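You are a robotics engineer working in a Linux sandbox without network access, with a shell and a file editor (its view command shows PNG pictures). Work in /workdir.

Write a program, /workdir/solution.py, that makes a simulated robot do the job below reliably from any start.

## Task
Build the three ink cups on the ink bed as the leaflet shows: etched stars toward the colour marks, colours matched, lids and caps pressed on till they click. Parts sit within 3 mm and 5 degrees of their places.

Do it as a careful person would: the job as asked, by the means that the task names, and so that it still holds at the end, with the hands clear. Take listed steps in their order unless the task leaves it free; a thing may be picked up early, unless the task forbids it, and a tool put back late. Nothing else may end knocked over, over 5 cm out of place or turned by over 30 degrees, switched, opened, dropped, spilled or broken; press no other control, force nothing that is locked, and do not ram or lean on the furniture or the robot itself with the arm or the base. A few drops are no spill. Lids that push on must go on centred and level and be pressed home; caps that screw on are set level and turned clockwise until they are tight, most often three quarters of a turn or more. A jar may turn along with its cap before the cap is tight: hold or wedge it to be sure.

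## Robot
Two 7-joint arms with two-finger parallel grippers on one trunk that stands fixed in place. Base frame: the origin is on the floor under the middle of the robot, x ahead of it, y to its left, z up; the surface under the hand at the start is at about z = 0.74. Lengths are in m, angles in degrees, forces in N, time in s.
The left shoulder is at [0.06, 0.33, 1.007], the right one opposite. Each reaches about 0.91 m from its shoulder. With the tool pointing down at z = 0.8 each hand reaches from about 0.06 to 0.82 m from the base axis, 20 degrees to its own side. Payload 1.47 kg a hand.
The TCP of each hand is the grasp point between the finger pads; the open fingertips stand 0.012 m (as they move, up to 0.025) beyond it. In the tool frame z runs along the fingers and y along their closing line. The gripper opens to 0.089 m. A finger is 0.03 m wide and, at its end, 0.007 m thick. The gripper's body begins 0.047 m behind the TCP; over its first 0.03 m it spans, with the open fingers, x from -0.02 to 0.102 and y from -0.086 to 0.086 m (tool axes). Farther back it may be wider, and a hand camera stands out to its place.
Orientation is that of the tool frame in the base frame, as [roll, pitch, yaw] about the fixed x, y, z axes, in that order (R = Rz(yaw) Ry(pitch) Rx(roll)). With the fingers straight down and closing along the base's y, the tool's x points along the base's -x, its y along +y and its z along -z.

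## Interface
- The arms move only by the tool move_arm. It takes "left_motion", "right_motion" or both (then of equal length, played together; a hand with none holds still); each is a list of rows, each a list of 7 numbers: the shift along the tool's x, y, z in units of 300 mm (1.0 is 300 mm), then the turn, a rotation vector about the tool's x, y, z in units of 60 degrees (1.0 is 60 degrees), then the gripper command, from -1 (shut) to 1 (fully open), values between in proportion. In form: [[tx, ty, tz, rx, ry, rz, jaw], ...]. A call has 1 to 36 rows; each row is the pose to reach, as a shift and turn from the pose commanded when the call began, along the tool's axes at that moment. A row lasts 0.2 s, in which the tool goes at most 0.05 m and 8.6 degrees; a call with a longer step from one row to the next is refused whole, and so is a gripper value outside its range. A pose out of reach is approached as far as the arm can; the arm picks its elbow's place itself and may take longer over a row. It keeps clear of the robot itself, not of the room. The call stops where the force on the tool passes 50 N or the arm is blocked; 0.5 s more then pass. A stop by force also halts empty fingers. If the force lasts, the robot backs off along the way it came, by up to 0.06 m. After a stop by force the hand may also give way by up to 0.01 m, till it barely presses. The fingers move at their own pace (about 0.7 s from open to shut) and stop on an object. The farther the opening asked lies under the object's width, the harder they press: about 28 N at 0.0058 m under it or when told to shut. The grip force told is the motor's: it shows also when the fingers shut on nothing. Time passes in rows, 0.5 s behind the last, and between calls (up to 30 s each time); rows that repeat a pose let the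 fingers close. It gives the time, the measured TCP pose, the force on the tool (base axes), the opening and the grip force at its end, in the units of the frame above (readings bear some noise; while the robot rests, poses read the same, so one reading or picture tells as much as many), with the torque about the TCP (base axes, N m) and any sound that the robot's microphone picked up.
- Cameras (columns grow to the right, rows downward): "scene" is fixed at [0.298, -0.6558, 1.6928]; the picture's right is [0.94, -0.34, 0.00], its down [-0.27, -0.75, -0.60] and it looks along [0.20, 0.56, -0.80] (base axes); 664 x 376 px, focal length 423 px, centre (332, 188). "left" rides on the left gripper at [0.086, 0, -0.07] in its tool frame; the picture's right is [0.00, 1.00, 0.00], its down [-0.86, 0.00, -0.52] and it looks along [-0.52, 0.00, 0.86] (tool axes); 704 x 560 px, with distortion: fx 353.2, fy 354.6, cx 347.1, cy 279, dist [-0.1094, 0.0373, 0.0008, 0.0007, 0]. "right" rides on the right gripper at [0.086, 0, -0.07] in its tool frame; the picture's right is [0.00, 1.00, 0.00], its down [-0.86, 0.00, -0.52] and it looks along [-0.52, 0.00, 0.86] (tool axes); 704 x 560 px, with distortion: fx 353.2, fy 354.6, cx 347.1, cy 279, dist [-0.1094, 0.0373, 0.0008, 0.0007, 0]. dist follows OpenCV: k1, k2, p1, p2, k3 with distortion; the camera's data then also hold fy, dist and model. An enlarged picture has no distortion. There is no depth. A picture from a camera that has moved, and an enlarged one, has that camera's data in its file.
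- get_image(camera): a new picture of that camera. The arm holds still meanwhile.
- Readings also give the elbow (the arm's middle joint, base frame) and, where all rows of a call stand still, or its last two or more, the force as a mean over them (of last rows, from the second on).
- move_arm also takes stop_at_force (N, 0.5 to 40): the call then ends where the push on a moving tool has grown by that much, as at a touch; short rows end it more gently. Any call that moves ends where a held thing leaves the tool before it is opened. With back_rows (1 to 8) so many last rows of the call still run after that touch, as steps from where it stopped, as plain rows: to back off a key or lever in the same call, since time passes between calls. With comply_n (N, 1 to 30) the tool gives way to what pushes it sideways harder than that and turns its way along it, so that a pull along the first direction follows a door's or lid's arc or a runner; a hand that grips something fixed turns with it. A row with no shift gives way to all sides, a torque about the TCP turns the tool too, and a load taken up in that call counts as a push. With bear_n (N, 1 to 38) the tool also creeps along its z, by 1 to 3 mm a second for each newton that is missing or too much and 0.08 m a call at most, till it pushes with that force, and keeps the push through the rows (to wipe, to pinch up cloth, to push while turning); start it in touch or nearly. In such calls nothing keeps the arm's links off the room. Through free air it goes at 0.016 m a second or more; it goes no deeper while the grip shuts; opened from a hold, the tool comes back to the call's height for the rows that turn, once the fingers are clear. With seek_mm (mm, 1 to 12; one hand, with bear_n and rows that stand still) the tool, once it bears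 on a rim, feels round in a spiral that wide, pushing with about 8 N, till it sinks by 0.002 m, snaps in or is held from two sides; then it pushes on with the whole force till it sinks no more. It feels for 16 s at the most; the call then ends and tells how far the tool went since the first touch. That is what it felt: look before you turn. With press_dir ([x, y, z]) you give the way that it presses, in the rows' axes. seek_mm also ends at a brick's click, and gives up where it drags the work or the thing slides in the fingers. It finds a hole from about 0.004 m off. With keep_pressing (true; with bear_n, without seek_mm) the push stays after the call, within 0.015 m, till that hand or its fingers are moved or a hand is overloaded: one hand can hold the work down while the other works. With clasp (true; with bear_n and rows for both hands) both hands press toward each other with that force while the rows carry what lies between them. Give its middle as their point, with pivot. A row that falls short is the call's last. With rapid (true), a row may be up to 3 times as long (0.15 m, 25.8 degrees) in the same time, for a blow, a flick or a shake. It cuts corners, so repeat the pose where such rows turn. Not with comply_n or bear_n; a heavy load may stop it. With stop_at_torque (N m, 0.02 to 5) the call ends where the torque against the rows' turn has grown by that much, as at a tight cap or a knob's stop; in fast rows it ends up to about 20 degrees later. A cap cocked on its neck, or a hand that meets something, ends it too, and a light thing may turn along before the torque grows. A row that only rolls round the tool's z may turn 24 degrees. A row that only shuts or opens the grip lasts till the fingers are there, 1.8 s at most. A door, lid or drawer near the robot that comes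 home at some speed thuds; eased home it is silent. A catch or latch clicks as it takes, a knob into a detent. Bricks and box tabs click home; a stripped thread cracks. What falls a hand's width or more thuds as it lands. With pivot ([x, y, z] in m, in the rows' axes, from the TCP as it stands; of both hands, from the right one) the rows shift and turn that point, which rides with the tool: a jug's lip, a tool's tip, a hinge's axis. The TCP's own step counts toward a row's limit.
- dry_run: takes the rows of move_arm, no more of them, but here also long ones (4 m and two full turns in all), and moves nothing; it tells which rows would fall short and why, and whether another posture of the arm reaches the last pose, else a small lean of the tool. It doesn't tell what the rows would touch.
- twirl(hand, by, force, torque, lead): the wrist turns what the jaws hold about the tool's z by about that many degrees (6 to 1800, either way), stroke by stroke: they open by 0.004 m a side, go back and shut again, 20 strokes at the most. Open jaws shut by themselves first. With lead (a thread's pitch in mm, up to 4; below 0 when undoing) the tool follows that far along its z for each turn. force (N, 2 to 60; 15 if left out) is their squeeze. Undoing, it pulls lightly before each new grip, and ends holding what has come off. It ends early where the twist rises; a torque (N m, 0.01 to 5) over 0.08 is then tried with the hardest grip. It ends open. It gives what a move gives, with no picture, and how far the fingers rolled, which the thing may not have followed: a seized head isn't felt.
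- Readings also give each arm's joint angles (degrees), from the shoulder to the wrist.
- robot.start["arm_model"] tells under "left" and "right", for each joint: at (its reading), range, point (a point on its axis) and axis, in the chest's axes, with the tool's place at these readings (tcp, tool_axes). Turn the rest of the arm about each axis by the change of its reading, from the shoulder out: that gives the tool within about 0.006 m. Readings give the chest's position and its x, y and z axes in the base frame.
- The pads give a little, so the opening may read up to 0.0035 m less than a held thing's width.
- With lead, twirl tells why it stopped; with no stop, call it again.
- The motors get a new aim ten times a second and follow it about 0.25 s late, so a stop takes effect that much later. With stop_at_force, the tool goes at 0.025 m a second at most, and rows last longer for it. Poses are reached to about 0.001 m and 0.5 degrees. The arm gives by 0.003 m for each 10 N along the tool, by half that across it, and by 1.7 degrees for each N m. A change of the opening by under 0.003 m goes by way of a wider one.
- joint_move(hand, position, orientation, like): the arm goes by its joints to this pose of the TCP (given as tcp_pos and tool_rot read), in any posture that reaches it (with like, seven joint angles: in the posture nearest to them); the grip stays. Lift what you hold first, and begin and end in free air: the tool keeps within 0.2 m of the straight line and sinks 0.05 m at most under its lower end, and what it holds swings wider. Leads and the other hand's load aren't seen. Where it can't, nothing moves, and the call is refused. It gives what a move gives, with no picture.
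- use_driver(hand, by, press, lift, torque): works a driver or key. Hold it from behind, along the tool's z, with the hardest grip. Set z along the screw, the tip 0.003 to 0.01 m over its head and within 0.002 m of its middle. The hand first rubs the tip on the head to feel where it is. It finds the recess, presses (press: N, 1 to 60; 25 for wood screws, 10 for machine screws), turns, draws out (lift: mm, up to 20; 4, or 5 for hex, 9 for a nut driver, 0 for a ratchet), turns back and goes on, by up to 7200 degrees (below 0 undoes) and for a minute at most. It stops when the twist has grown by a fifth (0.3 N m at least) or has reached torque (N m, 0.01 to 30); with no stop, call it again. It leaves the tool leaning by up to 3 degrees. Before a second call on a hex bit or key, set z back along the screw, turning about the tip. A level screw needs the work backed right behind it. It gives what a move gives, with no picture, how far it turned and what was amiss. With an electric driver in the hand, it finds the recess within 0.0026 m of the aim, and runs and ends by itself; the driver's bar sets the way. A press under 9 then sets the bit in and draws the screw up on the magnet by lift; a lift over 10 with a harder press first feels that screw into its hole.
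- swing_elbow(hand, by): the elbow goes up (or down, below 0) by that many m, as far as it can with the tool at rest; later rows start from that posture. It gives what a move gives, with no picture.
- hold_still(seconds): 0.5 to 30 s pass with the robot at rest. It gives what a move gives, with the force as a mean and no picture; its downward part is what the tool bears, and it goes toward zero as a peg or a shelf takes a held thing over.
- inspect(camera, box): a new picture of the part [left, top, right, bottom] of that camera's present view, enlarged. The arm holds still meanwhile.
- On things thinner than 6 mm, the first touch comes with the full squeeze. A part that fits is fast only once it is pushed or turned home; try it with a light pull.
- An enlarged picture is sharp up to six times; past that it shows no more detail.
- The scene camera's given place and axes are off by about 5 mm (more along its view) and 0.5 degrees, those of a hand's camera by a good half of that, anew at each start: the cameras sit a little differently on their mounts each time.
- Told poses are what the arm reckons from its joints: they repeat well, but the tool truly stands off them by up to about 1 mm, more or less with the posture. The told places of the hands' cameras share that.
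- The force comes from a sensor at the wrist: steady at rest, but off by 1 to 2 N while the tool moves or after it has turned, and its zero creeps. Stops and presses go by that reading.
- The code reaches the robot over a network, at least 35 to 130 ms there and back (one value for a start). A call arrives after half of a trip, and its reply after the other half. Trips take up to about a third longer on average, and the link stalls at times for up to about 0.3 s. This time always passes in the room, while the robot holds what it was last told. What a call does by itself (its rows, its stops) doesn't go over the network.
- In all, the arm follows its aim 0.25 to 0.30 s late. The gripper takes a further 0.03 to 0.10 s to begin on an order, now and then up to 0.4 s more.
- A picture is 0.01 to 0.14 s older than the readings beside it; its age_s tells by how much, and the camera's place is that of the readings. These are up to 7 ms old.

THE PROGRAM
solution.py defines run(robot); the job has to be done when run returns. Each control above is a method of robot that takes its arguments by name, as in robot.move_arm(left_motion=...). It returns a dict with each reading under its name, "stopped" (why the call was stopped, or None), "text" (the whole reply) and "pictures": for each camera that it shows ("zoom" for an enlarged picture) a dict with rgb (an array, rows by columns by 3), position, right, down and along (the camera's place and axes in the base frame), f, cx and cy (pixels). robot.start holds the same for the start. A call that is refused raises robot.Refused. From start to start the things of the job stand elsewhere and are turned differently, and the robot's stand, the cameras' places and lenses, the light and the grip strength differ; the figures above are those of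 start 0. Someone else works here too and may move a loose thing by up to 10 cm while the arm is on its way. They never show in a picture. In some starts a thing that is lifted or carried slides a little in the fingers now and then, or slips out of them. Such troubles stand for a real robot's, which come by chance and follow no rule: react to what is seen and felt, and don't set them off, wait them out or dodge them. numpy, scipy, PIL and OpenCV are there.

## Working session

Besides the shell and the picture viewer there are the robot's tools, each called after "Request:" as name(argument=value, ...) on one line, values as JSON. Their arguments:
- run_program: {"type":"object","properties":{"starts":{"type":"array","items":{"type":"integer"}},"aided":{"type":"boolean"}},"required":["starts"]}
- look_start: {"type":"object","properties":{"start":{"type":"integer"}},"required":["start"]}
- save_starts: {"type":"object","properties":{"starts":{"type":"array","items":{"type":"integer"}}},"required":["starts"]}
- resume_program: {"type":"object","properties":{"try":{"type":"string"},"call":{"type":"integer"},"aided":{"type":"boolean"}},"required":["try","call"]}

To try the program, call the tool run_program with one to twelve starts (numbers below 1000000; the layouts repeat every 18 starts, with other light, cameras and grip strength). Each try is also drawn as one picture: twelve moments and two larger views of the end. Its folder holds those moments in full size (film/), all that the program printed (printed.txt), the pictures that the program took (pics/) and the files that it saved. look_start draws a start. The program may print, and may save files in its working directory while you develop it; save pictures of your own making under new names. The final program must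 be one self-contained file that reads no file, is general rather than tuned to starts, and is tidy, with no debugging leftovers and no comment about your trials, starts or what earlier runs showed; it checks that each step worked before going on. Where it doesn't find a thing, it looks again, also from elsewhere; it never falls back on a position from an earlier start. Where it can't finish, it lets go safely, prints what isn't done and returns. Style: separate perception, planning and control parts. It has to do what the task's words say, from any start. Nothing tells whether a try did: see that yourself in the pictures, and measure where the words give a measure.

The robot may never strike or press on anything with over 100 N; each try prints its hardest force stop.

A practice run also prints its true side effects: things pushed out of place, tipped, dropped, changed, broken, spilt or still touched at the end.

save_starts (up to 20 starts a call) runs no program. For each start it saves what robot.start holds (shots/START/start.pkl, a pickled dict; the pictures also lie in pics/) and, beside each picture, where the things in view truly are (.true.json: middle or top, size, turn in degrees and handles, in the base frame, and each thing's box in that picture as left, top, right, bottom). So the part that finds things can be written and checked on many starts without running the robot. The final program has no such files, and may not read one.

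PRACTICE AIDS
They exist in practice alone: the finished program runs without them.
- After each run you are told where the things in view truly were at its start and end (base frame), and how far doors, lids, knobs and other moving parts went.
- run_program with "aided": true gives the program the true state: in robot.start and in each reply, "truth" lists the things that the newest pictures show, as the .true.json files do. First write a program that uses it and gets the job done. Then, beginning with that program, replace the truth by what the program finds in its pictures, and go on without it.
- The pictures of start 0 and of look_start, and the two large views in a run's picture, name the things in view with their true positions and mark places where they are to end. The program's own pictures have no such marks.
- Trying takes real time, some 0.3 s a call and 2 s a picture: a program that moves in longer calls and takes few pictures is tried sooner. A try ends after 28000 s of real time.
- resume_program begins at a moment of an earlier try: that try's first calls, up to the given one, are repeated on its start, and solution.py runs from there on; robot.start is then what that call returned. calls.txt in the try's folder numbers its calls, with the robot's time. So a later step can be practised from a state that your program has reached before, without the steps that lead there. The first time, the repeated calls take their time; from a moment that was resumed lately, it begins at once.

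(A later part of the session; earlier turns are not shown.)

Request:
run_program(starts=[0,1,2,3,5,6], aided=true)

```text
start 0: the program crashed; ended at 93 s after 48 calls; force stops 0; side effects: ib plate is still touched; picture: runs/015_start0/film.png
truly, at the start (base frame, m): etched plate middle [0.513, 0.462, 0.745], turned 113.0 degrees; etched plate middle [0.483, 0.337, 0.745], turned 61.0 degrees; etched plate middle [0.438, 0.101, 0.745], turned -124.0 degrees; cup frame middle [0.797, -0.166, 0.75], turned 90.0 degrees; doctor ring middle [0.83, 0.184, 0.746], turned -160.0 degrees; doctor ring middle [0.918, 0.402, 0.746], turned 39.0 degrees; doctor ring middle [0.774, 0.279, 0.746], turned 115.0 degrees; cup barrel middle [0.766, 0.07, 0.761], turned -151.0 degrees; cup barrel middle [0.559, 0.205, 0.761], turned 109.0 degrees; cup barrel middle [0.629, 0.288, 0.761], turned 113.0 degrees; magnet core middle [0.429, -0.125, 0.767], turned 79.0 degrees; magnet core middle [0.554, 0.058, 0.767], turned -145.0 degrees; magnet core middle [0.368, -0.271, 0.767], turned -131.0 degrees; cup lid middle [0.491, -0.249, 0.755], turned -110.0 degrees; cup lid middle [0.703, -0.474, 0.755], turned -33.0 degrees; cup lid middle [0.595, -0.387, 0.755], turned 125.0 degrees
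truly, at the end (base frame, m): etched plate middle [0.513, 0.462, 0.745], turned 113.0 degrees; etched plate middle [0.483, 0.337, 0.745], turned 61.0 degrees; etched plate middle [0.651, -0.087, 0.845], turned -90.0 degrees; cup frame middle [0.797, -0.166, 0.75], turned 90.0 degrees; doctor ring middle [0.83, 0.184, 0.746], turned -160.0 degrees; doctor ring middle [0.918, 0.402, 0.746], turned 39.0 degrees; doctor ring middle [0.774, 0.279, 0.746], turned 115.0 degrees; cup barrel middle [0.766, 0.07, 0.761], turned -151.0 degrees; cup barrel middle [0.559, 0.205, 0.761], turned 109.0 degrees; cup barrel middle [0.629, 0.288, 0.761], turned 113.0 degrees; magnet core middle [0.429, -0.125, 0.767], turned 79.0 degrees; magnet core middle [0.554, 0.058, 0.767], turned -145.0 degrees; magnet core middle [0.368, -0.271, 0.767], turned -131.0 degrees; cup lid middle [0.491, -0.249, 0.755], turned -110.0 degrees; cup lid middle [0.703, -0.474, 0.755], turned -33.0 degrees; cup lid middle [0.595, -0.387, 0.755], turned 125.0 degrees
Traceback (most recent call last):
  File "solution.py", line 1833, in run
    try: _run(_Robot(robot))
         ~~~~^^^^^^^^^^^^^^^
  File "solution.py", line 1761, in run
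    builder.build()
    ~~~~~~~~~~~~~^^
  File "solution.py", line 1751, in build
    self.do(step)
    ~~~~~~~^^^^^^
  File "solution.py", line 1789, in g
    r = f(*a, **k)
  File "solution.py", line 1726, in do
    self.persist(step, plan, finish)
    ~~~~~~~~~~~~^^^^^^^^^^^^^^^^^^^^
  File "solution.py", line 1700, in persist
    finish(self.take(carry), carry)
    ~~~~~~^^^^^^^^^^^^^^^^^^^^^^^^^
  File "solution.py", line 1723, in finish
    self.fit(arm, step, carry)
    ~~~~~~~~^^^^^^^^^^^^^^^^^^
  File "solution.py", line 1657, in fit
    sight = self.look_with_load(arm, put)
  File "solution.py", line 1600, in look_with_load
    self.travel(arm, self.planner.lookout(arm.hand, put, arm.width, arm.load))
    ~~~~~~~~~~~^^^^^^^^^^^^^^^^^^^^^^^^^^^^^^^^^^^^^^^^^^^^^^^^^^^^^^^^^^^^^^^
  File "solution.py", line 1461, in travel
    arm.move(route)
    ~~~~~~~~^^^^^^^
  File "solution.py", line 1394, in move
    if self.send(path[first:first + 36]):
       ~~~~~~~~~^^^^^^^^^^^^^^^^^^^^^^^^
  File "solution.py", line 1808, in _send2
    _log('   ', h[0], len(path), {k: v for k, v in o.items() if k != 'press_dir'} or '', arm.stance, 'dev', (arm.told - path[-1])[:3], 'w%.1f' % arm.width, 'F', np.array(rep[h + '_contact_force']), 'q', np.round(rep[h + '_joint angles']).astype(int), 'e%.0f' % (1000 * rep[h + '_elbow'][2]), 'dt%.1f' % (_S['clock'] - t), 'STOP' if rep['stopped'] else '', extra or '', tr)
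                                                   ^^^^^^^
AttributeError: 'list' object has no attribute 'items'

start 1: the program crashed; ended at 93 s after 48 calls; force stops 0; side effects: ib plate is still touched; picture: runs/015_start1/film.png
truly, at the start (base frame, m): etched plate middle [0.417, 0.169, 0.745], turned -126.0 degrees; etched plate middle [0.832, 0.488, 0.745], turned -20.0 degrees; etched plate middle [0.553, 0.031, 0.745], turned -75.0 degrees; cup frame middle [0.833, -0.077, 0.75], turned 72.0 degrees; doctor ring middle [0.689, 0.488, 0.746], turned -35.0 degrees; doctor ring middle [0.741, 0.231, 0.746], turned -78.0 degrees; doctor ring middle [0.54, 0.429, 0.746], turned 174.0 degrees; cup barrel middle [0.833, 0.285, 0.761], turned -124.0 degrees; cup barrel middle [0.744, 0.308, 0.761], turned 20.0 degrees; cup barrel middle [0.853, 0.175, 0.761], turned 9.0 degrees; magnet core middle [0.687, -0.415, 0.767], turned 80.0 degrees; magnet core middle [0.561, -0.065, 0.767], turned -28.0 degrees; magnet core middle [0.471, -0.179, 0.767], turned -64.0 degrees; cup lid middle [0.525, -0.265, 0.755], turned -165.0 degrees; cup lid middle [0.677, -0.289, 0.755], turned 141.0 degrees; cup lid middle [0.689, -0.507, 0.755], turned -105.0 degrees
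truly, at the end (base frame, m): etched plate middle [0.417, 0.169, 0.745], turned -126.0 degrees; etched plate middle [0.832, 0.488, 0.745], turned -20.0 degrees; etched plate middle [0.7, -0.09, 0.847], turned -90.0 degrees; cup frame middle [0.833, -0.077, 0.75], turned 72.0 degrees; doctor ring middle [0.689, 0.488, 0.746], turned -35.0 degrees; doctor ring middle [0.741, 0.231, 0.746], turned -78.0 degrees; doctor ring middle [0.54, 0.429, 0.746], turned 174.0 degrees; cup barrel middle [0.833, 0.285, 0.761], turned -124.0 degrees; cup barrel middle [0.744, 0.308, 0.761], turned 20.0 degrees; cup barrel middle [0.853, 0.175, 0.761], turned 9.0 degrees; magnet core middle [0.687, -0.415, 0.767], turned 80.0 degrees; magnet core middle [0.561, -0.065, 0.767], turned -28.0 degrees; magnet core middle [0.471, -0.179, 0.767], turned -64.0 degrees; cup lid middle [0.525, -0.265, 0.755], turned -165.0 degrees; cup lid middle [0.677, -0.289, 0.755], turned 141.0 degrees; cup lid middle [0.689, -0.507, 0.755], turned -105.0 degrees
Traceback (most recent call last):
  File "solution.py", line 1833, in run
    try: _run(_Robot(robot))
         ~~~~^^^^^^^^^^^^^^^
  File "solution.py", line 1761, in run
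    builder.build()
    ~~~~~~~~~~~~~^^
  File "solution.py", line 1751, in build
    self.do(step)
    ~~~~~~~^^^^^^
  File "solution.py", line 1789, in g
    r = f(*a, **k)
  File "solution.py", line 1726, in do
    self.persist(step, plan, finish)
    ~~~~~~~~~~~~^^^^^^^^^^^^^^^^^^^^
  File "solution.py", line 1700, in persist
    finish(self.take(carry), carry)
    ~~~~~~^^^^^^^^^^^^^^^^^^^^^^^^^
  File "solution.py", line 1723, in finish
    self.fit(arm, step, carry)
    ~~~~~~~~^^^^^^^^^^^^^^^^^^
  File "solution.py", line 1657, in fit
    sight = self.look_with_load(arm, put)
  File "solution.py", line 1600, in look_with_load
    self.travel(arm, self.planner.lookout(arm.hand, put, arm.width, arm.load))
    ~~~~~~~~~~~^^^^^^^^^^^^^^^^^^^^^^^^^^^^^^^^^^^^^^^^^^^^^^^^^^^^^^^^^^^^^^^
  File "solution.py", line 1461, in travel
    arm.move(route)
    ~~~~~~~~^^^^^^^
  File "solution.py", line 1394, in move
    if self.send(path[first:first + 36]):
       ~~~~~~~~~^^^^^^^^^^^^^^^^^^^^^^^^
  File "solution.py", line 1808, in _send2
    _log('   ', h[0], len(path), {k: v for k, v in o.items() if k != 'press_dir'} or '', arm.stance, 'dev', (arm.told - path[-1])[:3], 'w%.1f' % arm.width, 'F', np.array(rep[h + '_contact_force']), 'q', np.round(rep[h + '_joint angles']).astype(int), 'e%.0f' % (1000 * rep[h + '_elbow'][2]), 'dt%.1f' % (_S['clock'] - t), 'STOP' if rep['stopped'] else '', extra or '', tr)
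                                                   ^^^^^^^
AttributeError: 'list' object has no attribute 'items'

start 2: the program crashed; ended at 99 s after 52 calls; force stops 0; side effects: ib plate is still touched; picture: runs/015_start2/film.png
truly, at the start (base frame, m): etched plate middle [0.424, 0.366, 0.745], turned -173.0 degrees; etched plate middle [0.643, 0.206, 0.745], turned -154.0 degrees; etched plate middle [0.519, 0.083, 0.745], turned -12.0 degrees; cup frame middle [0.801, -0.131, 0.75], turned -92.0 degrees; doctor ring middle [0.744, 0.158, 0.746], turned 28.0 degrees; doctor ring middle [0.89, 0.328, 0.746], turned 42.0 degrees; doctor ring middle [0.534, 0.377, 0.746], turned 101.0 degrees; cup barrel middle [0.872, 0.21, 0.761], turned 57.0 degrees; cup barrel middle [0.62, 0.431, 0.761], turned 122.0 degrees; cup barrel middle [0.703, 0.321, 0.761], turned -73.0 degrees; magnet core middle [0.563, -0.321, 0.767], turned 41.0 degrees; magnet core middle [0.557, -0.131, 0.767], turned -85.0 degrees; magnet core middle [0.651, -0.336, 0.767], turned 92.0 degrees; cup lid middle [0.656, -0.424, 0.755], turned 20.0 degrees; cup lid middle [0.465, -0.101, 0.755], turned 11.0 degrees; cup lid middle [0.511, -0.56, 0.755], turned -148.0 degrees
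truly, at the end (base frame, m): etched plate middle [0.424, 0.366, 0.745], turned -173.0 degrees; etched plate middle [0.643, 0.206, 0.745], turned -154.0 degrees; etched plate middle [0.653, -0.19, 0.845], turned -90.0 degrees; cup frame middle [0.801, -0.131, 0.75], turned -92.0 degrees; doctor ring middle [0.744, 0.158, 0.746], turned 28.0 degrees; doctor ring middle [0.89, 0.328, 0.746], turned 42.0 degrees; doctor ring middle [0.534, 0.377, 0.746], turned 101.0 degrees; cup barrel middle [0.872, 0.21, 0.761], turned 57.0 degrees; cup barrel middle [0.62, 0.431, 0.761], turned 122.0 degrees; cup barrel middle [0.703, 0.321, 0.761], turned -73.0 degrees; magnet core middle [0.563, -0.321, 0.767], turned 41.0 degrees; magnet core middle [0.557, -0.131, 0.767], turned -85.0 degrees; magnet core middle [0.651, -0.336, 0.767], turned 92.0 degrees; cup lid middle [0.656, -0.424, 0.755], turned 20.0 degrees; cup lid middle [0.465, -0.101, 0.755], turned 11.0 degrees; cup lid middle [0.511, -0.56, 0.755], turned -148.0 degrees
Traceback (most recent call last):
  File "solution.py", line 1833, in run
    try: _run(_Robot(robot))
         ~~~~^^^^^^^^^^^^^^^
  File "solution.py", line 1761, in run
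    builder.build()
    ~~~~~~~~~~~~~^^
  File "solution.py", line 1751, in build
    self.do(step)
    ~~~~~~~^^^^^^
  File "solution.py", line 1789, in g
    r = f(*a, **k)
  File "solution.py", line 1726, in do
    self.persist(step, plan, finish)
    ~~~~~~~~~~~~^^^^^^^^^^^^^^^^^^^^
  File "solution.py", line 1700, in persist
    finish(self.take(carry), carry)
    ~~~~~~^^^^^^^^^^^^^^^^^^^^^^^^^
  File "solution.py", line 1723, in finish
    self.fit(arm, step, carry)
    ~~~~~~~~^^^^^^^^^^^^^^^^^^
  File "solution.py", line 1657, in fit
    sight = self.look_with_load(arm, put)
  File "solution.py", line 1600, in look_with_load
    self.travel(arm, self.planner.lookout(arm.hand, put, arm.width, arm.load))
    ~~~~~~~~~~~^^^^^^^^^^^^^^^^^^^^^^^^^^^^^^^^^^^^^^^^^^^^^^^^^^^^^^^^^^^^^^^
  File "solution.py", line 1461, in travel
    arm.move(route)
    ~~~~~~~~^^^^^^^
  File "solution.py", line 1394, in move
    if self.send(path[first:first + 36]):
       ~~~~~~~~~^^^^^^^^^^^^^^^^^^^^^^^^
  File "solution.py", line 1808, in _send2
    _log('   ', h[0], len(path), {k: v for k, v in o.items() if k != 'press_dir'} or '', arm.stance, 'dev', (arm.told - path[-1])[:3], 'w%.1f' % arm.width, 'F', np.array(rep[h + '_contact_force']), 'q', np.round(rep[h + '_joint angles']).astype(int), 'e%.0f' % (1000 * rep[h + '_elbow'][2]), 'dt%.1f' % (_S['clock'] - t), 'STOP' if rep['stopped'] else '', extra or '', tr)
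                                                   ^^^^^^^
AttributeError: 'list' object has no attribute 'items'

start 3: the program crashed; ended at 99 s after 52 calls; force stops 0; side effects: ib plate is still touched; picture: runs/015_start3/film.png
truly, at the start (base frame, m): etched plate middle [0.577, 0.529, 0.745], turned 124.0 degrees; etched plate middle [0.481, 0.379, 0.745], turned 67.0 degrees; etched plate middle [0.407, 0.172, 0.745], turned -169.0 degrees; cup frame middle [0.798, 0.103, 0.75], turned -90.0 degrees; doctor ring middle [0.538, 0.197, 0.746], turned 20.0 degrees; doctor ring middle [0.633, 0.385, 0.746], turned 7.0 degrees; doctor ring middle [0.9, 0.456, 0.746], turned 166.0 degrees; cup barrel middle [0.726, 0.575, 0.761], turned 57.0 degrees; cup barrel middle [0.733, 0.378, 0.761], turned -117.0 degrees; cup barrel middle [0.813, 0.315, 0.761], turned -10.0 degrees; magnet core middle [0.632, -0.126, 0.767], turned 119.0 degrees; magnet core middle [0.709, -0.124, 0.767], turned -154.0 degrees; magnet core middle [0.737, -0.295, 0.767], turned 8.0 degrees; cup lid middle [0.526, -0.087, 0.755], turned 12.0 degrees; cup lid middle [0.791, -0.113, 0.755], turned 88.0 degrees; cup lid middle [0.521, -0.179, 0.755], turned -21.0 degrees
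truly, at the end (base frame, m): etched plate middle [0.577, 0.529, 0.745], turned 124.0 degrees; etched plate middle [0.481, 0.379, 0.745], turned 67.0 degrees; etched plate middle [0.649, 0.012, 0.844], turned -90.0 degrees; cup frame middle [0.798, 0.103, 0.75], turned -90.0 degrees; doctor ring middle [0.538, 0.197, 0.746], turned 20.0 degrees; doctor ring middle [0.633, 0.385, 0.746], turned 7.0 degrees; doctor ring middle [0.9, 0.456, 0.746], turned 166.0 degrees; cup barrel middle [0.726, 0.575, 0.761], turned 57.0 degrees; cup barrel middle [0.733, 0.378, 0.761], turned -117.0 degrees; cup barrel middle [0.813, 0.315, 0.761], turned -10.0 degrees; magnet core middle [0.632, -0.126, 0.767], turned 119.0 degrees; magnet core middle [0.709, -0.124, 0.767], turned -154.0 degrees; magnet core middle [0.737, -0.295, 0.767], turned 8.0 degrees; cup lid middle [0.526, -0.087, 0.755], turned 12.0 degrees; cup lid middle [0.791, -0.113, 0.755], turned 88.0 degrees; cup lid middle [0.521, -0.179, 0.755], turned -21.0 degrees
Traceback (most recent call last):
  File "solution.py", line 1833, in run
    try: _run(_Robot(robot))
         ~~~~^^^^^^^^^^^^^^^
  File "solution.py", line 1761, in run
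    builder.build()
    ~~~~~~~~~~~~~^^
  File "solution.py", line 1751, in build
    self.do(step)
    ~~~~~~~^^^^^^
  File "solution.py", line 1789, in g
    r = f(*a, **k)
  File "solution.py", line 1726, in do
    self.persist(step, plan, finish)
    ~~~~~~~~~~~~^^^^^^^^^^^^^^^^^^^^
  File "solution.py", line 1700, in persist
    finish(self.take(carry), carry)
    ~~~~~~^^^^^^^^^^^^^^^^^^^^^^^^^
  File "solution.py", line 1723, in finish
    self.fit(arm, step, carry)
    ~~~~~~~~^^^^^^^^^^^^^^^^^^
  File "solution.py", line 1657, in fit
    sight = self.look_with_load(arm, put)
  File "solution.py", line 1600, in look_with_load
    self.travel(arm, self.planner.lookout(arm.hand, put, arm.width, arm.load))
    ~~~~~~~~~~~^^^^^^^^^^^^^^^^^^^^^^^^^^^^^^^^^^^^^^^^^^^^^^^^^^^^^^^^^^^^^^^
  File "solution.py", line 1461, in travel
    arm.move(route)
    ~~~~~~~~^^^^^^^
  File "solution.py", line 1394, in move
    if self.send(path[first:first + 36]):
       ~~~~~~~~~^^^^^^^^^^^^^^^^^^^^^^^^
  File "solution.py", line 1808, in _send2
    _log('   ', h[0], len(path), {k: v for k, v in o.items() if k != 'press_dir'} or '', arm.stance, 'dev', (arm.told - path[-1])[:3], 'w%.1f' % arm.width, 'F', np.array(rep[h + '_contact_force']), 'q', np.round(rep[h + '_joint angles']).astype(int), 'e%.0f' % (1000 * rep[h + '_elbow'][2]), 'dt%.1f' % (_S['clock'] - t), 'STOP' if rep['stopped'] else '', extra or '', tr)
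                                                   ^^^^^^^
AttributeError: 'list' object has no attribute 'items'

start 5: the program crashed; ended at 102 s after 52 calls; force stops 0; side effects: ib plate is still touched; picture: runs/015_start5/film.png
truly, at the start (base frame, m): etched plate middle [0.583, 0.344, 0.745], turned -171.0 degrees; etched plate middle [0.577, 0.164, 0.745], turned 113.0 degrees; etched plate middle [0.367, 0.159, 0.745], turned -168.0 degrees; cup frame middle [0.798, -0.1, 0.75], turned -90.0 degrees; doctor ring middle [0.662, 0.294, 0.746], turned -96.0 degrees; doctor ring middle [0.755, 0.353, 0.746], turned 14.0 degrees; doctor ring middle [0.767, 0.173, 0.746], turned 32.0 degrees; cup barrel middle [0.388, 0.291, 0.761], turned 26.0 degrees; cup barrel middle [0.743, 0.272, 0.761], turned 151.0 degrees; cup barrel middle [0.535, 0.011, 0.761], turned -13.0 degrees; magnet core middle [0.605, -0.459, 0.767], turned 80.0 degrees; magnet core middle [0.704, -0.552, 0.767], turned -89.0 degrees; magnet core middle [0.472, -0.181, 0.767], turned 87.0 degrees; cup lid middle [0.796, -0.349, 0.755], turned -150.0 degrees; cup lid middle [0.525, -0.107, 0.755], turned -16.0 degrees; cup lid middle [0.44, -0.397, 0.755], turned 73.0 degrees
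truly, at the end (base frame, m): etched plate middle [0.583, 0.344, 0.745], turned -171.0 degrees; etched plate middle [0.577, 0.164, 0.745], turned 113.0 degrees; etched plate middle [0.65, -0.187, 0.845], turned -90.0 degrees; cup frame middle [0.798, -0.1, 0.75], turned -90.0 degrees; doctor ring middle [0.662, 0.294, 0.746], turned -96.0 degrees; doctor ring middle [0.755, 0.353, 0.746], turned 14.0 degrees; doctor ring middle [0.767, 0.173, 0.746], turned 32.0 degrees; cup barrel middle [0.388, 0.291, 0.761], turned 26.0 degrees; cup barrel middle [0.743, 0.272, 0.761], turned 151.0 degrees; cup barrel middle [0.535, 0.011, 0.761], turned -13.0 degrees; magnet core middle [0.605, -0.459, 0.767], turned 80.0 degrees; magnet core middle [0.704, -0.552, 0.767], turned -89.0 degrees; magnet core middle [0.472, -0.181, 0.767], turned 87.0 degrees; cup lid middle [0.796, -0.349, 0.755], turned -150.0 degrees; cup lid middle [0.525, -0.107, 0.755], turned -16.0 degrees; cup lid middle [0.44, -0.397, 0.755], turned 73.0 degrees
Traceback (most recent call last):
  File "solution.py", line 1833, in run
    try: _run(_Robot(robot))
         ~~~~^^^^^^^^^^^^^^^
  File "solution.py", line 1761, in run
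    builder.build()
    ~~~~~~~~~~~~~^^
  File "solution.py", line 1751, in build
    self.do(step)
    ~~~~~~~^^^^^^
  File "solution.py", line 1789, in g
    r = f(*a, **k)
  File "solution.py", line 1726, in do
    self.persist(step, plan, finish)
    ~~~~~~~~~~~~^^^^^^^^^^^^^^^^^^^^
  File "solution.py", line 1700, in persist
    finish(self.take(carry), carry)
    ~~~~~~^^^^^^^^^^^^^^^^^^^^^^^^^
  File "solution.py", line 1723, in finish
    self.fit(arm, step, carry)
    ~~~~~~~~^^^^^^^^^^^^^^^^^^
  File "solution.py", line 1657, in fit
    sight = self.look_with_load(arm, put)
  File "solution.py", line 1600, in look_with_load
    self.travel(arm, self.planner.lookout(arm.hand, put, arm.width, arm.load))
    ~~~~~~~~~~~^^^^^^^^^^^^^^^^^^^^^^^^^^^^^^^^^^^^^^^^^^^^^^^^^^^^^^^^^^^^^^^
  File "solution.py", line 1461, in travel
    arm.move(route)
    ~~~~~~~~^^^^^^^
  File "solution.py", line 1394, in move
    if self.send(path[first:first + 36]):
       ~~~~~~~~~^^^^^^^^^^^^^^^^^^^^^^^^
  File "solution.py", line 1808, in _send2
    _log('   ', h[0], len(path), {k: v for k, v in o.items() if k != 'press_dir'} or '', arm.stance, 'dev', (arm.told - path[-1])[:3], 'w%.1f' % arm.width, 'F', np.array(rep[h + '_contact_force']), 'q', np.round(rep[h + '_joint angles']).astype(int), 'e%.0f' % (1000 * rep[h + '_elbow'][2]), 'dt%.1f' % (_S['clock'] - t), 'STOP' if rep['stopped'] else '', extra or '', tr)
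                                                   ^^^^^^^
AttributeError: 'list' object has no attribute 'items'

start 6: the program crashed; ended at 147 s after 69 calls; force stops 0; side effects: ib plate is still touched; picture: runs/015_start6/film.png
truly, at the start (base frame, m): etched plate middle [0.39, 0.419, 0.745], turned -6.0 degrees; etched plate middle [0.58, 0.305, 0.745], turned 85.0 degrees; etched plate middle [0.461, 0.15, 0.745], turned -153.0 degrees; cup frame middle [0.771, 0.019, 0.75], turned -91.0 degrees; doctor ring middle [0.428, 0.308, 0.746], turned -175.0 degrees; doctor ring middle [0.678, 0.345, 0.746], turned 94.0 degrees; doctor ring middle [0.745, 0.484, 0.746], turned 51.0 degrees; cup barrel middle [0.839, 0.405, 0.761], turned -161.0 degrees; cup barrel middle [0.714, 0.231, 0.761], turned -127.0 degrees; cup barrel middle [0.753, 0.343, 0.761], turned 17.0 degrees; magnet core middle [0.452, 0.007, 0.767], turned 45.0 degrees; magnet core middle [0.516, -0.186, 0.767], turned 1.0 degrees; magnet core middle [0.736, -0.254, 0.767], turned -170.0 degrees; cup lid middle [0.601, -0.49, 0.755], turned 163.0 degrees; cup lid middle [0.84, -0.288, 0.755], turned -86.0 degrees; cup lid middle [0.642, -0.374, 0.755], turned 74.0 degrees
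truly, at the end (base frame, m): etched plate middle [0.39, 0.419, 0.745], turned -6.0 degrees; etched plate middle [0.58, 0.305, 0.745], turned 85.0 degrees; etched plate middle [0.651, -0.089, 0.844], turned -90.0 degrees; cup frame middle [0.771, 0.019, 0.75], turned -91.0 degrees; doctor ring middle [0.428, 0.308, 0.746], turned -175.0 degrees; doctor ring middle [0.678, 0.345, 0.746], turned 94.0 degrees; doctor ring middle [0.745, 0.484, 0.746], turned 51.0 degrees; cup barrel middle [0.839, 0.405, 0.761], turned -161.0 degrees; cup barrel middle [0.714, 0.231, 0.761], turned -127.0 degrees; cup barrel middle [0.753, 0.343, 0.761], turned 17.0 degrees; magnet core middle [0.452, 0.007, 0.767], turned 45.0 degrees; magnet core middle [0.736, -0.254, 0.767], turned -170.0 degrees; cup lid middle [0.601, -0.49, 0.755], turned 163.0 degrees; cup lid middle [0.84, -0.288, 0.755], turned -86.0 degrees; cup lid middle [0.642, -0.374, 0.755], turned 74.0 degrees; filler cap middle [0.729, -0.414, 0.747], turned 95.0 degrees
[94 c48] the plate of the right cup: the part slipped out of the fingers
[121 c59] the plate of the right cup: the part slipped out of the fingers
Traceback (most recent call last):
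  File "solution.py", line 1833, in run
    try: _run(_Robot(robot))
         ~~~~^^^^^^^^^^^^^^^
  File "solution.py", line 1761, in run
    builder.build()
    ~~~~~~~~~~~~~^^
  File "solution.py", line 1751, in build
    self.do(step)
    ~~~~~~~^^^^^^
  File "solution.py", line 1789, in g
    r = f(*a, **k)
  File "solution.py", line 1726, in do
    self.persist(step, plan, finish)
    ~~~~~~~~~~~~^^^^^^^^^^^^^^^^^^^^
  File "solution.py", line 1700, in persist
    finish(self.take(carry), carry)
    ~~~~~~^^^^^^^^^^^^^^^^^^^^^^^^^
  File "solution.py", line 1723, in finish
    self.fit(arm, step, carry)
    ~~~~~~~~^^^^^^^^^^^^^^^^^^
  File "solution.py", line 1657, in fit
    sight = self.look_with_load(arm, put)
  File "solution.py", line 1600, in look_with_load
    self.travel(arm, self.planner.lookout(arm.hand, put, arm.width, arm.load))
    ~~~~~~~~~~~^^^^^^^^^^^^^^^^^^^^^^^^^^^^^^^^^^^^^^^^^^^^^^^^^^^^^^^^^^^^^^^
  File "solution.py", line 1461, in travel
    arm.move(route)
    ~~~~~~~~^^^^^^^
  File "solution.py", line 1394, in move
    if self.send(path[first:first + 36]):
       ~~~~~~~~~^^^^^^^^^^^^^^^^^^^^^^^^
  File "solution.py", line 1808, in _send2
    _log('   ', h[0], len(path), {k: v for k, v in o.items() if k != 'press_dir'} or '', arm.stance, 'dev', (arm.told - path[-1])[:3], 'w%.1f' % arm.width, 'F', np.array(rep[h + '_contact_force']), 'q', np.round(rep[h + '_joint angles']).astype(int), 'e%.0f' % (1000 * rep[h + '_elbow'][2]), 'dt%.1f' % (_S['clock'] - t), 'STOP' if rep['stopped'] else '', extra or '', tr)
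                                                   ^^^^^^^
AttributeError: 'list' object has no attribute 'items'
```

```bash
cd /workdir; ls; ls dev; wc -l src/*.py dev/hooks.py; cat dev/hooks.py; cat dev/build.sh
```

```text
dev
pics
runs
shots
solution.py
src
start0
arm0.py
base.py
base2.py
base3.py
bias.py
build.sh
cal0.npy
calbed.py
chk.py
data.py
eyes0.pkl
eyes0b.pkl
fit0.py
fitm.py
g3.py
hooks.py
lg.sh
lib.py
mont.py
prof.py
prof2.py
show.py
sub.py
t1.py
t10.py
t11.py
t12.py
t13.py
t14.py
t2.py
t3.py
t4.py
t5.py
t6.py
t7.py
t8.py
t9.py
tools.py
v.py
world0.pkl
world1.pkl
world10.pkl
world11.pkl
world12.pkl
world13.pkl
world14.pkl
world15.pkl
world16.pkl
world17.pkl
world2.pkl
world3.pkl
world4.pkl
world5.pkl
world6.pkl
world7.pkl
world8.pkl
world9.pkl
  385 src/a_models.py
  537 src/b_perception.py
  395 src/c_planning.py
  452 src/d_control.py
   66 dev/hooks.py
 1835 total


# ---- practice hooks ----
import pickle, time, traceback, builtins
np.set_printoptions(suppress=True, linewidth=220, precision=1)
_LOG = open('log.txt', 'w', buffering=1); _S = {'clock': 0.0, 'n': 0, 'pic': 0, 't0': time.time(), 'truth': None}
def _log(*a): builtins.print('%6.1f %4.0fs c%d' % (_S['clock'], time.time() - _S['t0'], _S['n']), *a, file=_LOG)
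def print(*a): _log('PRINT', *a); builtins.print('[%.0f c%d]' % (_S['clock'], _S['n']), *a)
class _Robot:
    def __init__(s, r): s.r = r; s.start = r.start; s.Refused = r.Refused
    def __getattr__(s, name):
        f = getattr(s.r, name)
        def call(**k):
            rep = f(**k); _S['n'] += 1; _S['rep'] = rep; _S['clock'] = rep.get('clock', _S['clock']); return rep
        return call
def _wrap(cls, name, before=None, after=None):
    f = getattr(cls, name) if cls else globals()[name]
    def g(*a, **k):
        c = before(*a, **k) if before else None
        r = f(*a, **k)
        if after: after(r, c, *a, **k)
        return r
    if cls: setattr(cls, name, g)
    else: globals()[name] = g
_send = Arm.send
_NAME={'plate':'etched plate','frame':'cup frame','ring':'doctor ring','barrel':'cup barrel','core':'magnet core','lid':'cup lid','cap':'filler cap','bed':'ink bed'}
def _send2(arm, path, **o):
    t = _S['clock']; had = arm.load
    try: return _send(arm, path, **o)
    finally:
        rep = _S['rep']; h = arm.hand
        extra = [l[:230] for l in rep['text'].split('\n') if not l.startswith(('left_', 'right_', 'chest', 'clock', 'truth')) and 'as much as was asked' not in l and 'joints allow' not in l]
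        tr = ''
        if rep.get('truth') is not None:
            for t in arm.held():
                o = [x for x in rep['truth'] if x['name'] == _NAME[t.shape.name] and np.linalg.norm(1000 * np.array(x['centre']) - t.middle) < 25]
                if o: tr = 'err %s tilt %s' % ((t.middle - 1000 * np.array(o[0]['centre'])) @ turned(arm.stance[3] * UP), o[0]['tilt'])
            if had and not arm.load: tr = 'SLIP %s %s' % (had.shape.name, [(x['centre'], x['tilt']) for x in rep['truth'] if x['name'] == _NAME[had.shape.name]])
        _log('   ', h[0], len(path), {k: v for k, v in o.items() if k != 'press_dir'} or '', arm.stance, 'dev', (arm.told - path[-1])[:3], 'w%.1f' % arm.width, 'F', np.array(rep[h + '_contact_force']), 'q', np.round(rep[h + '_joint angles']).astype(int), 'e%.0f' % (1000 * rep[h + '_elbow'][2]), 'dt%.1f' % (_S['clock'] - t), 'STOP' if rep['stopped'] else '', extra or '', tr)
Arm.send = _send2
def _pic(r, c, arm):
    _S['pic'] += 1; B = _S['builder']; w = B.world
    d = dict(r, hand=arm.hand, width=arm.width, eye=dict(arm.eye.__dict__), load=arm.load and (arm.load.shape.name, arm.load.pose), truth=_S['rep'].get('truth'), call=_S['n'],
             things=w and [(t.shape.name, t.pose, t.colour, t.built, t.lost) for t in w.things], table=w and (w.table.z, w.table.outline))
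    d['rgb'] = cv2.imencode('.png', r['rgb'])[1]
    pickle.dump(d, open('p%03d.pkl' % _S['pic'], 'wb')); _log('    picture', _S['pic'])
_wrap(Arm, 'picture', after=_pic)
def _tw(p): return twist_of(p)
_wrap(Builder, 'do', before=lambda b, st: _log('STEP', st))
_wrap(Builder, 'take', before=lambda b, c: _log('  take', c.thing, c.thing.pose[:3, 3], c.hand, 'cost %.1f' % c.cost, 'pick', b.arms[c.hand].reach.stance(c.pick), 'put', b.arms[c.hand].reach.stance(c.put), 'REST' if c.rest is not None else ''))
_wrap(Builder, 'insert', before=lambda b, arm, st, put: (_log('  insert', put), _S['clock'])[1], after=lambda r, c, b, arm, st, put: _log('  INSERTED', st.shape.name, r, 'off', arm.stance - put, 'lean %.0f' % put[4], 'dt %.1f' % (_S['clock'] - c)))
_wrap(Builder, 'survey', after=lambda r, c, b: [_log('bed', _tw(b.world.bed.pose), b.world.marks, [(str(t), t.pose[:2, 3].round().tolist(), round(float(t.score), 2)) for t in b.world.things])] + [_log(a.hand, 'mount', _tw(a.eye.mount @ inverse(a.eye.told_mount)), 'shift', a.eye.shift, 'offset', a.eye.offset) for a in b.arms.values()])
_wrap(None, 'fit_held', before=lambda t, s, *a: t.pose, after=lambda r, c, t, s, *a: _log('  held', t, r, '%.2f' % t.score, _tw(inverse(s.tool @ pose_of((0, 0, 15))) @ t.pose @ inverse(c) @ s.tool @ pose_of((0, 0, 15)))))
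def _sg(r, c, w, t, *a, **k):
    if 'share' not in k or r and r.score < CLEAR + 0.05: _log('  seen' if 'share' not in k else '  review', t, t.pose[:3, 3], r and '%.2f' % r.score, r and _tw(inverse(t.pose) @ r.pose)[5].round(1), r and (r.pose - t.pose)[:2, 3])
_wrap(World, 'sighting', after=_sg)
_wrap(None, 'take_stock', after=lambda r, c, wanted, *a: _log('  stock', {k.name: v for k, v in wanted.items()}, [(str(t), t.pose[:2, 3].round().tolist(), round(float(t.score), 2)) for t in r if len(r) < 8]))
_wrap(Builder, 'look', after=lambda r, c, b, arm: _log('  drift', arm.drift))
_wrap(Step, 'is_done_by', after=lambda r, c, st, part, seat, lee: gap(part.pose, seat) < 20 and _log('  SITS', part, r, _tw(inverse(seat) @ part.pose), 'score %.2f' % part.score, lee))
_wrap(None, 'find_fallen', after=lambda r, c, t, s, lv, o: _log('  FALLEN', t, t.pose[:3, 3], len(lv), r and (_tw(r.pose), r.score)))
_wrap(Builder, '__init__', before=lambda b, r: _S.update(builder=b))
_run = run
def run(robot):
    try: _run(_Robot(robot))
    except Exception: _log(traceback.format_exc()); raise
    _log('END')
#!/bin/bash
cd /workdir; cat src/[a-y]_*.py > solution.py
for f in "$@"; do cat dev/$f.py >> solution.py; done
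python3 -c "import ast;ast.parse(open('solution.py').read())" && python3 -m pyflakes solution.py 2>/dev/null | head; wc -l solution.py
```

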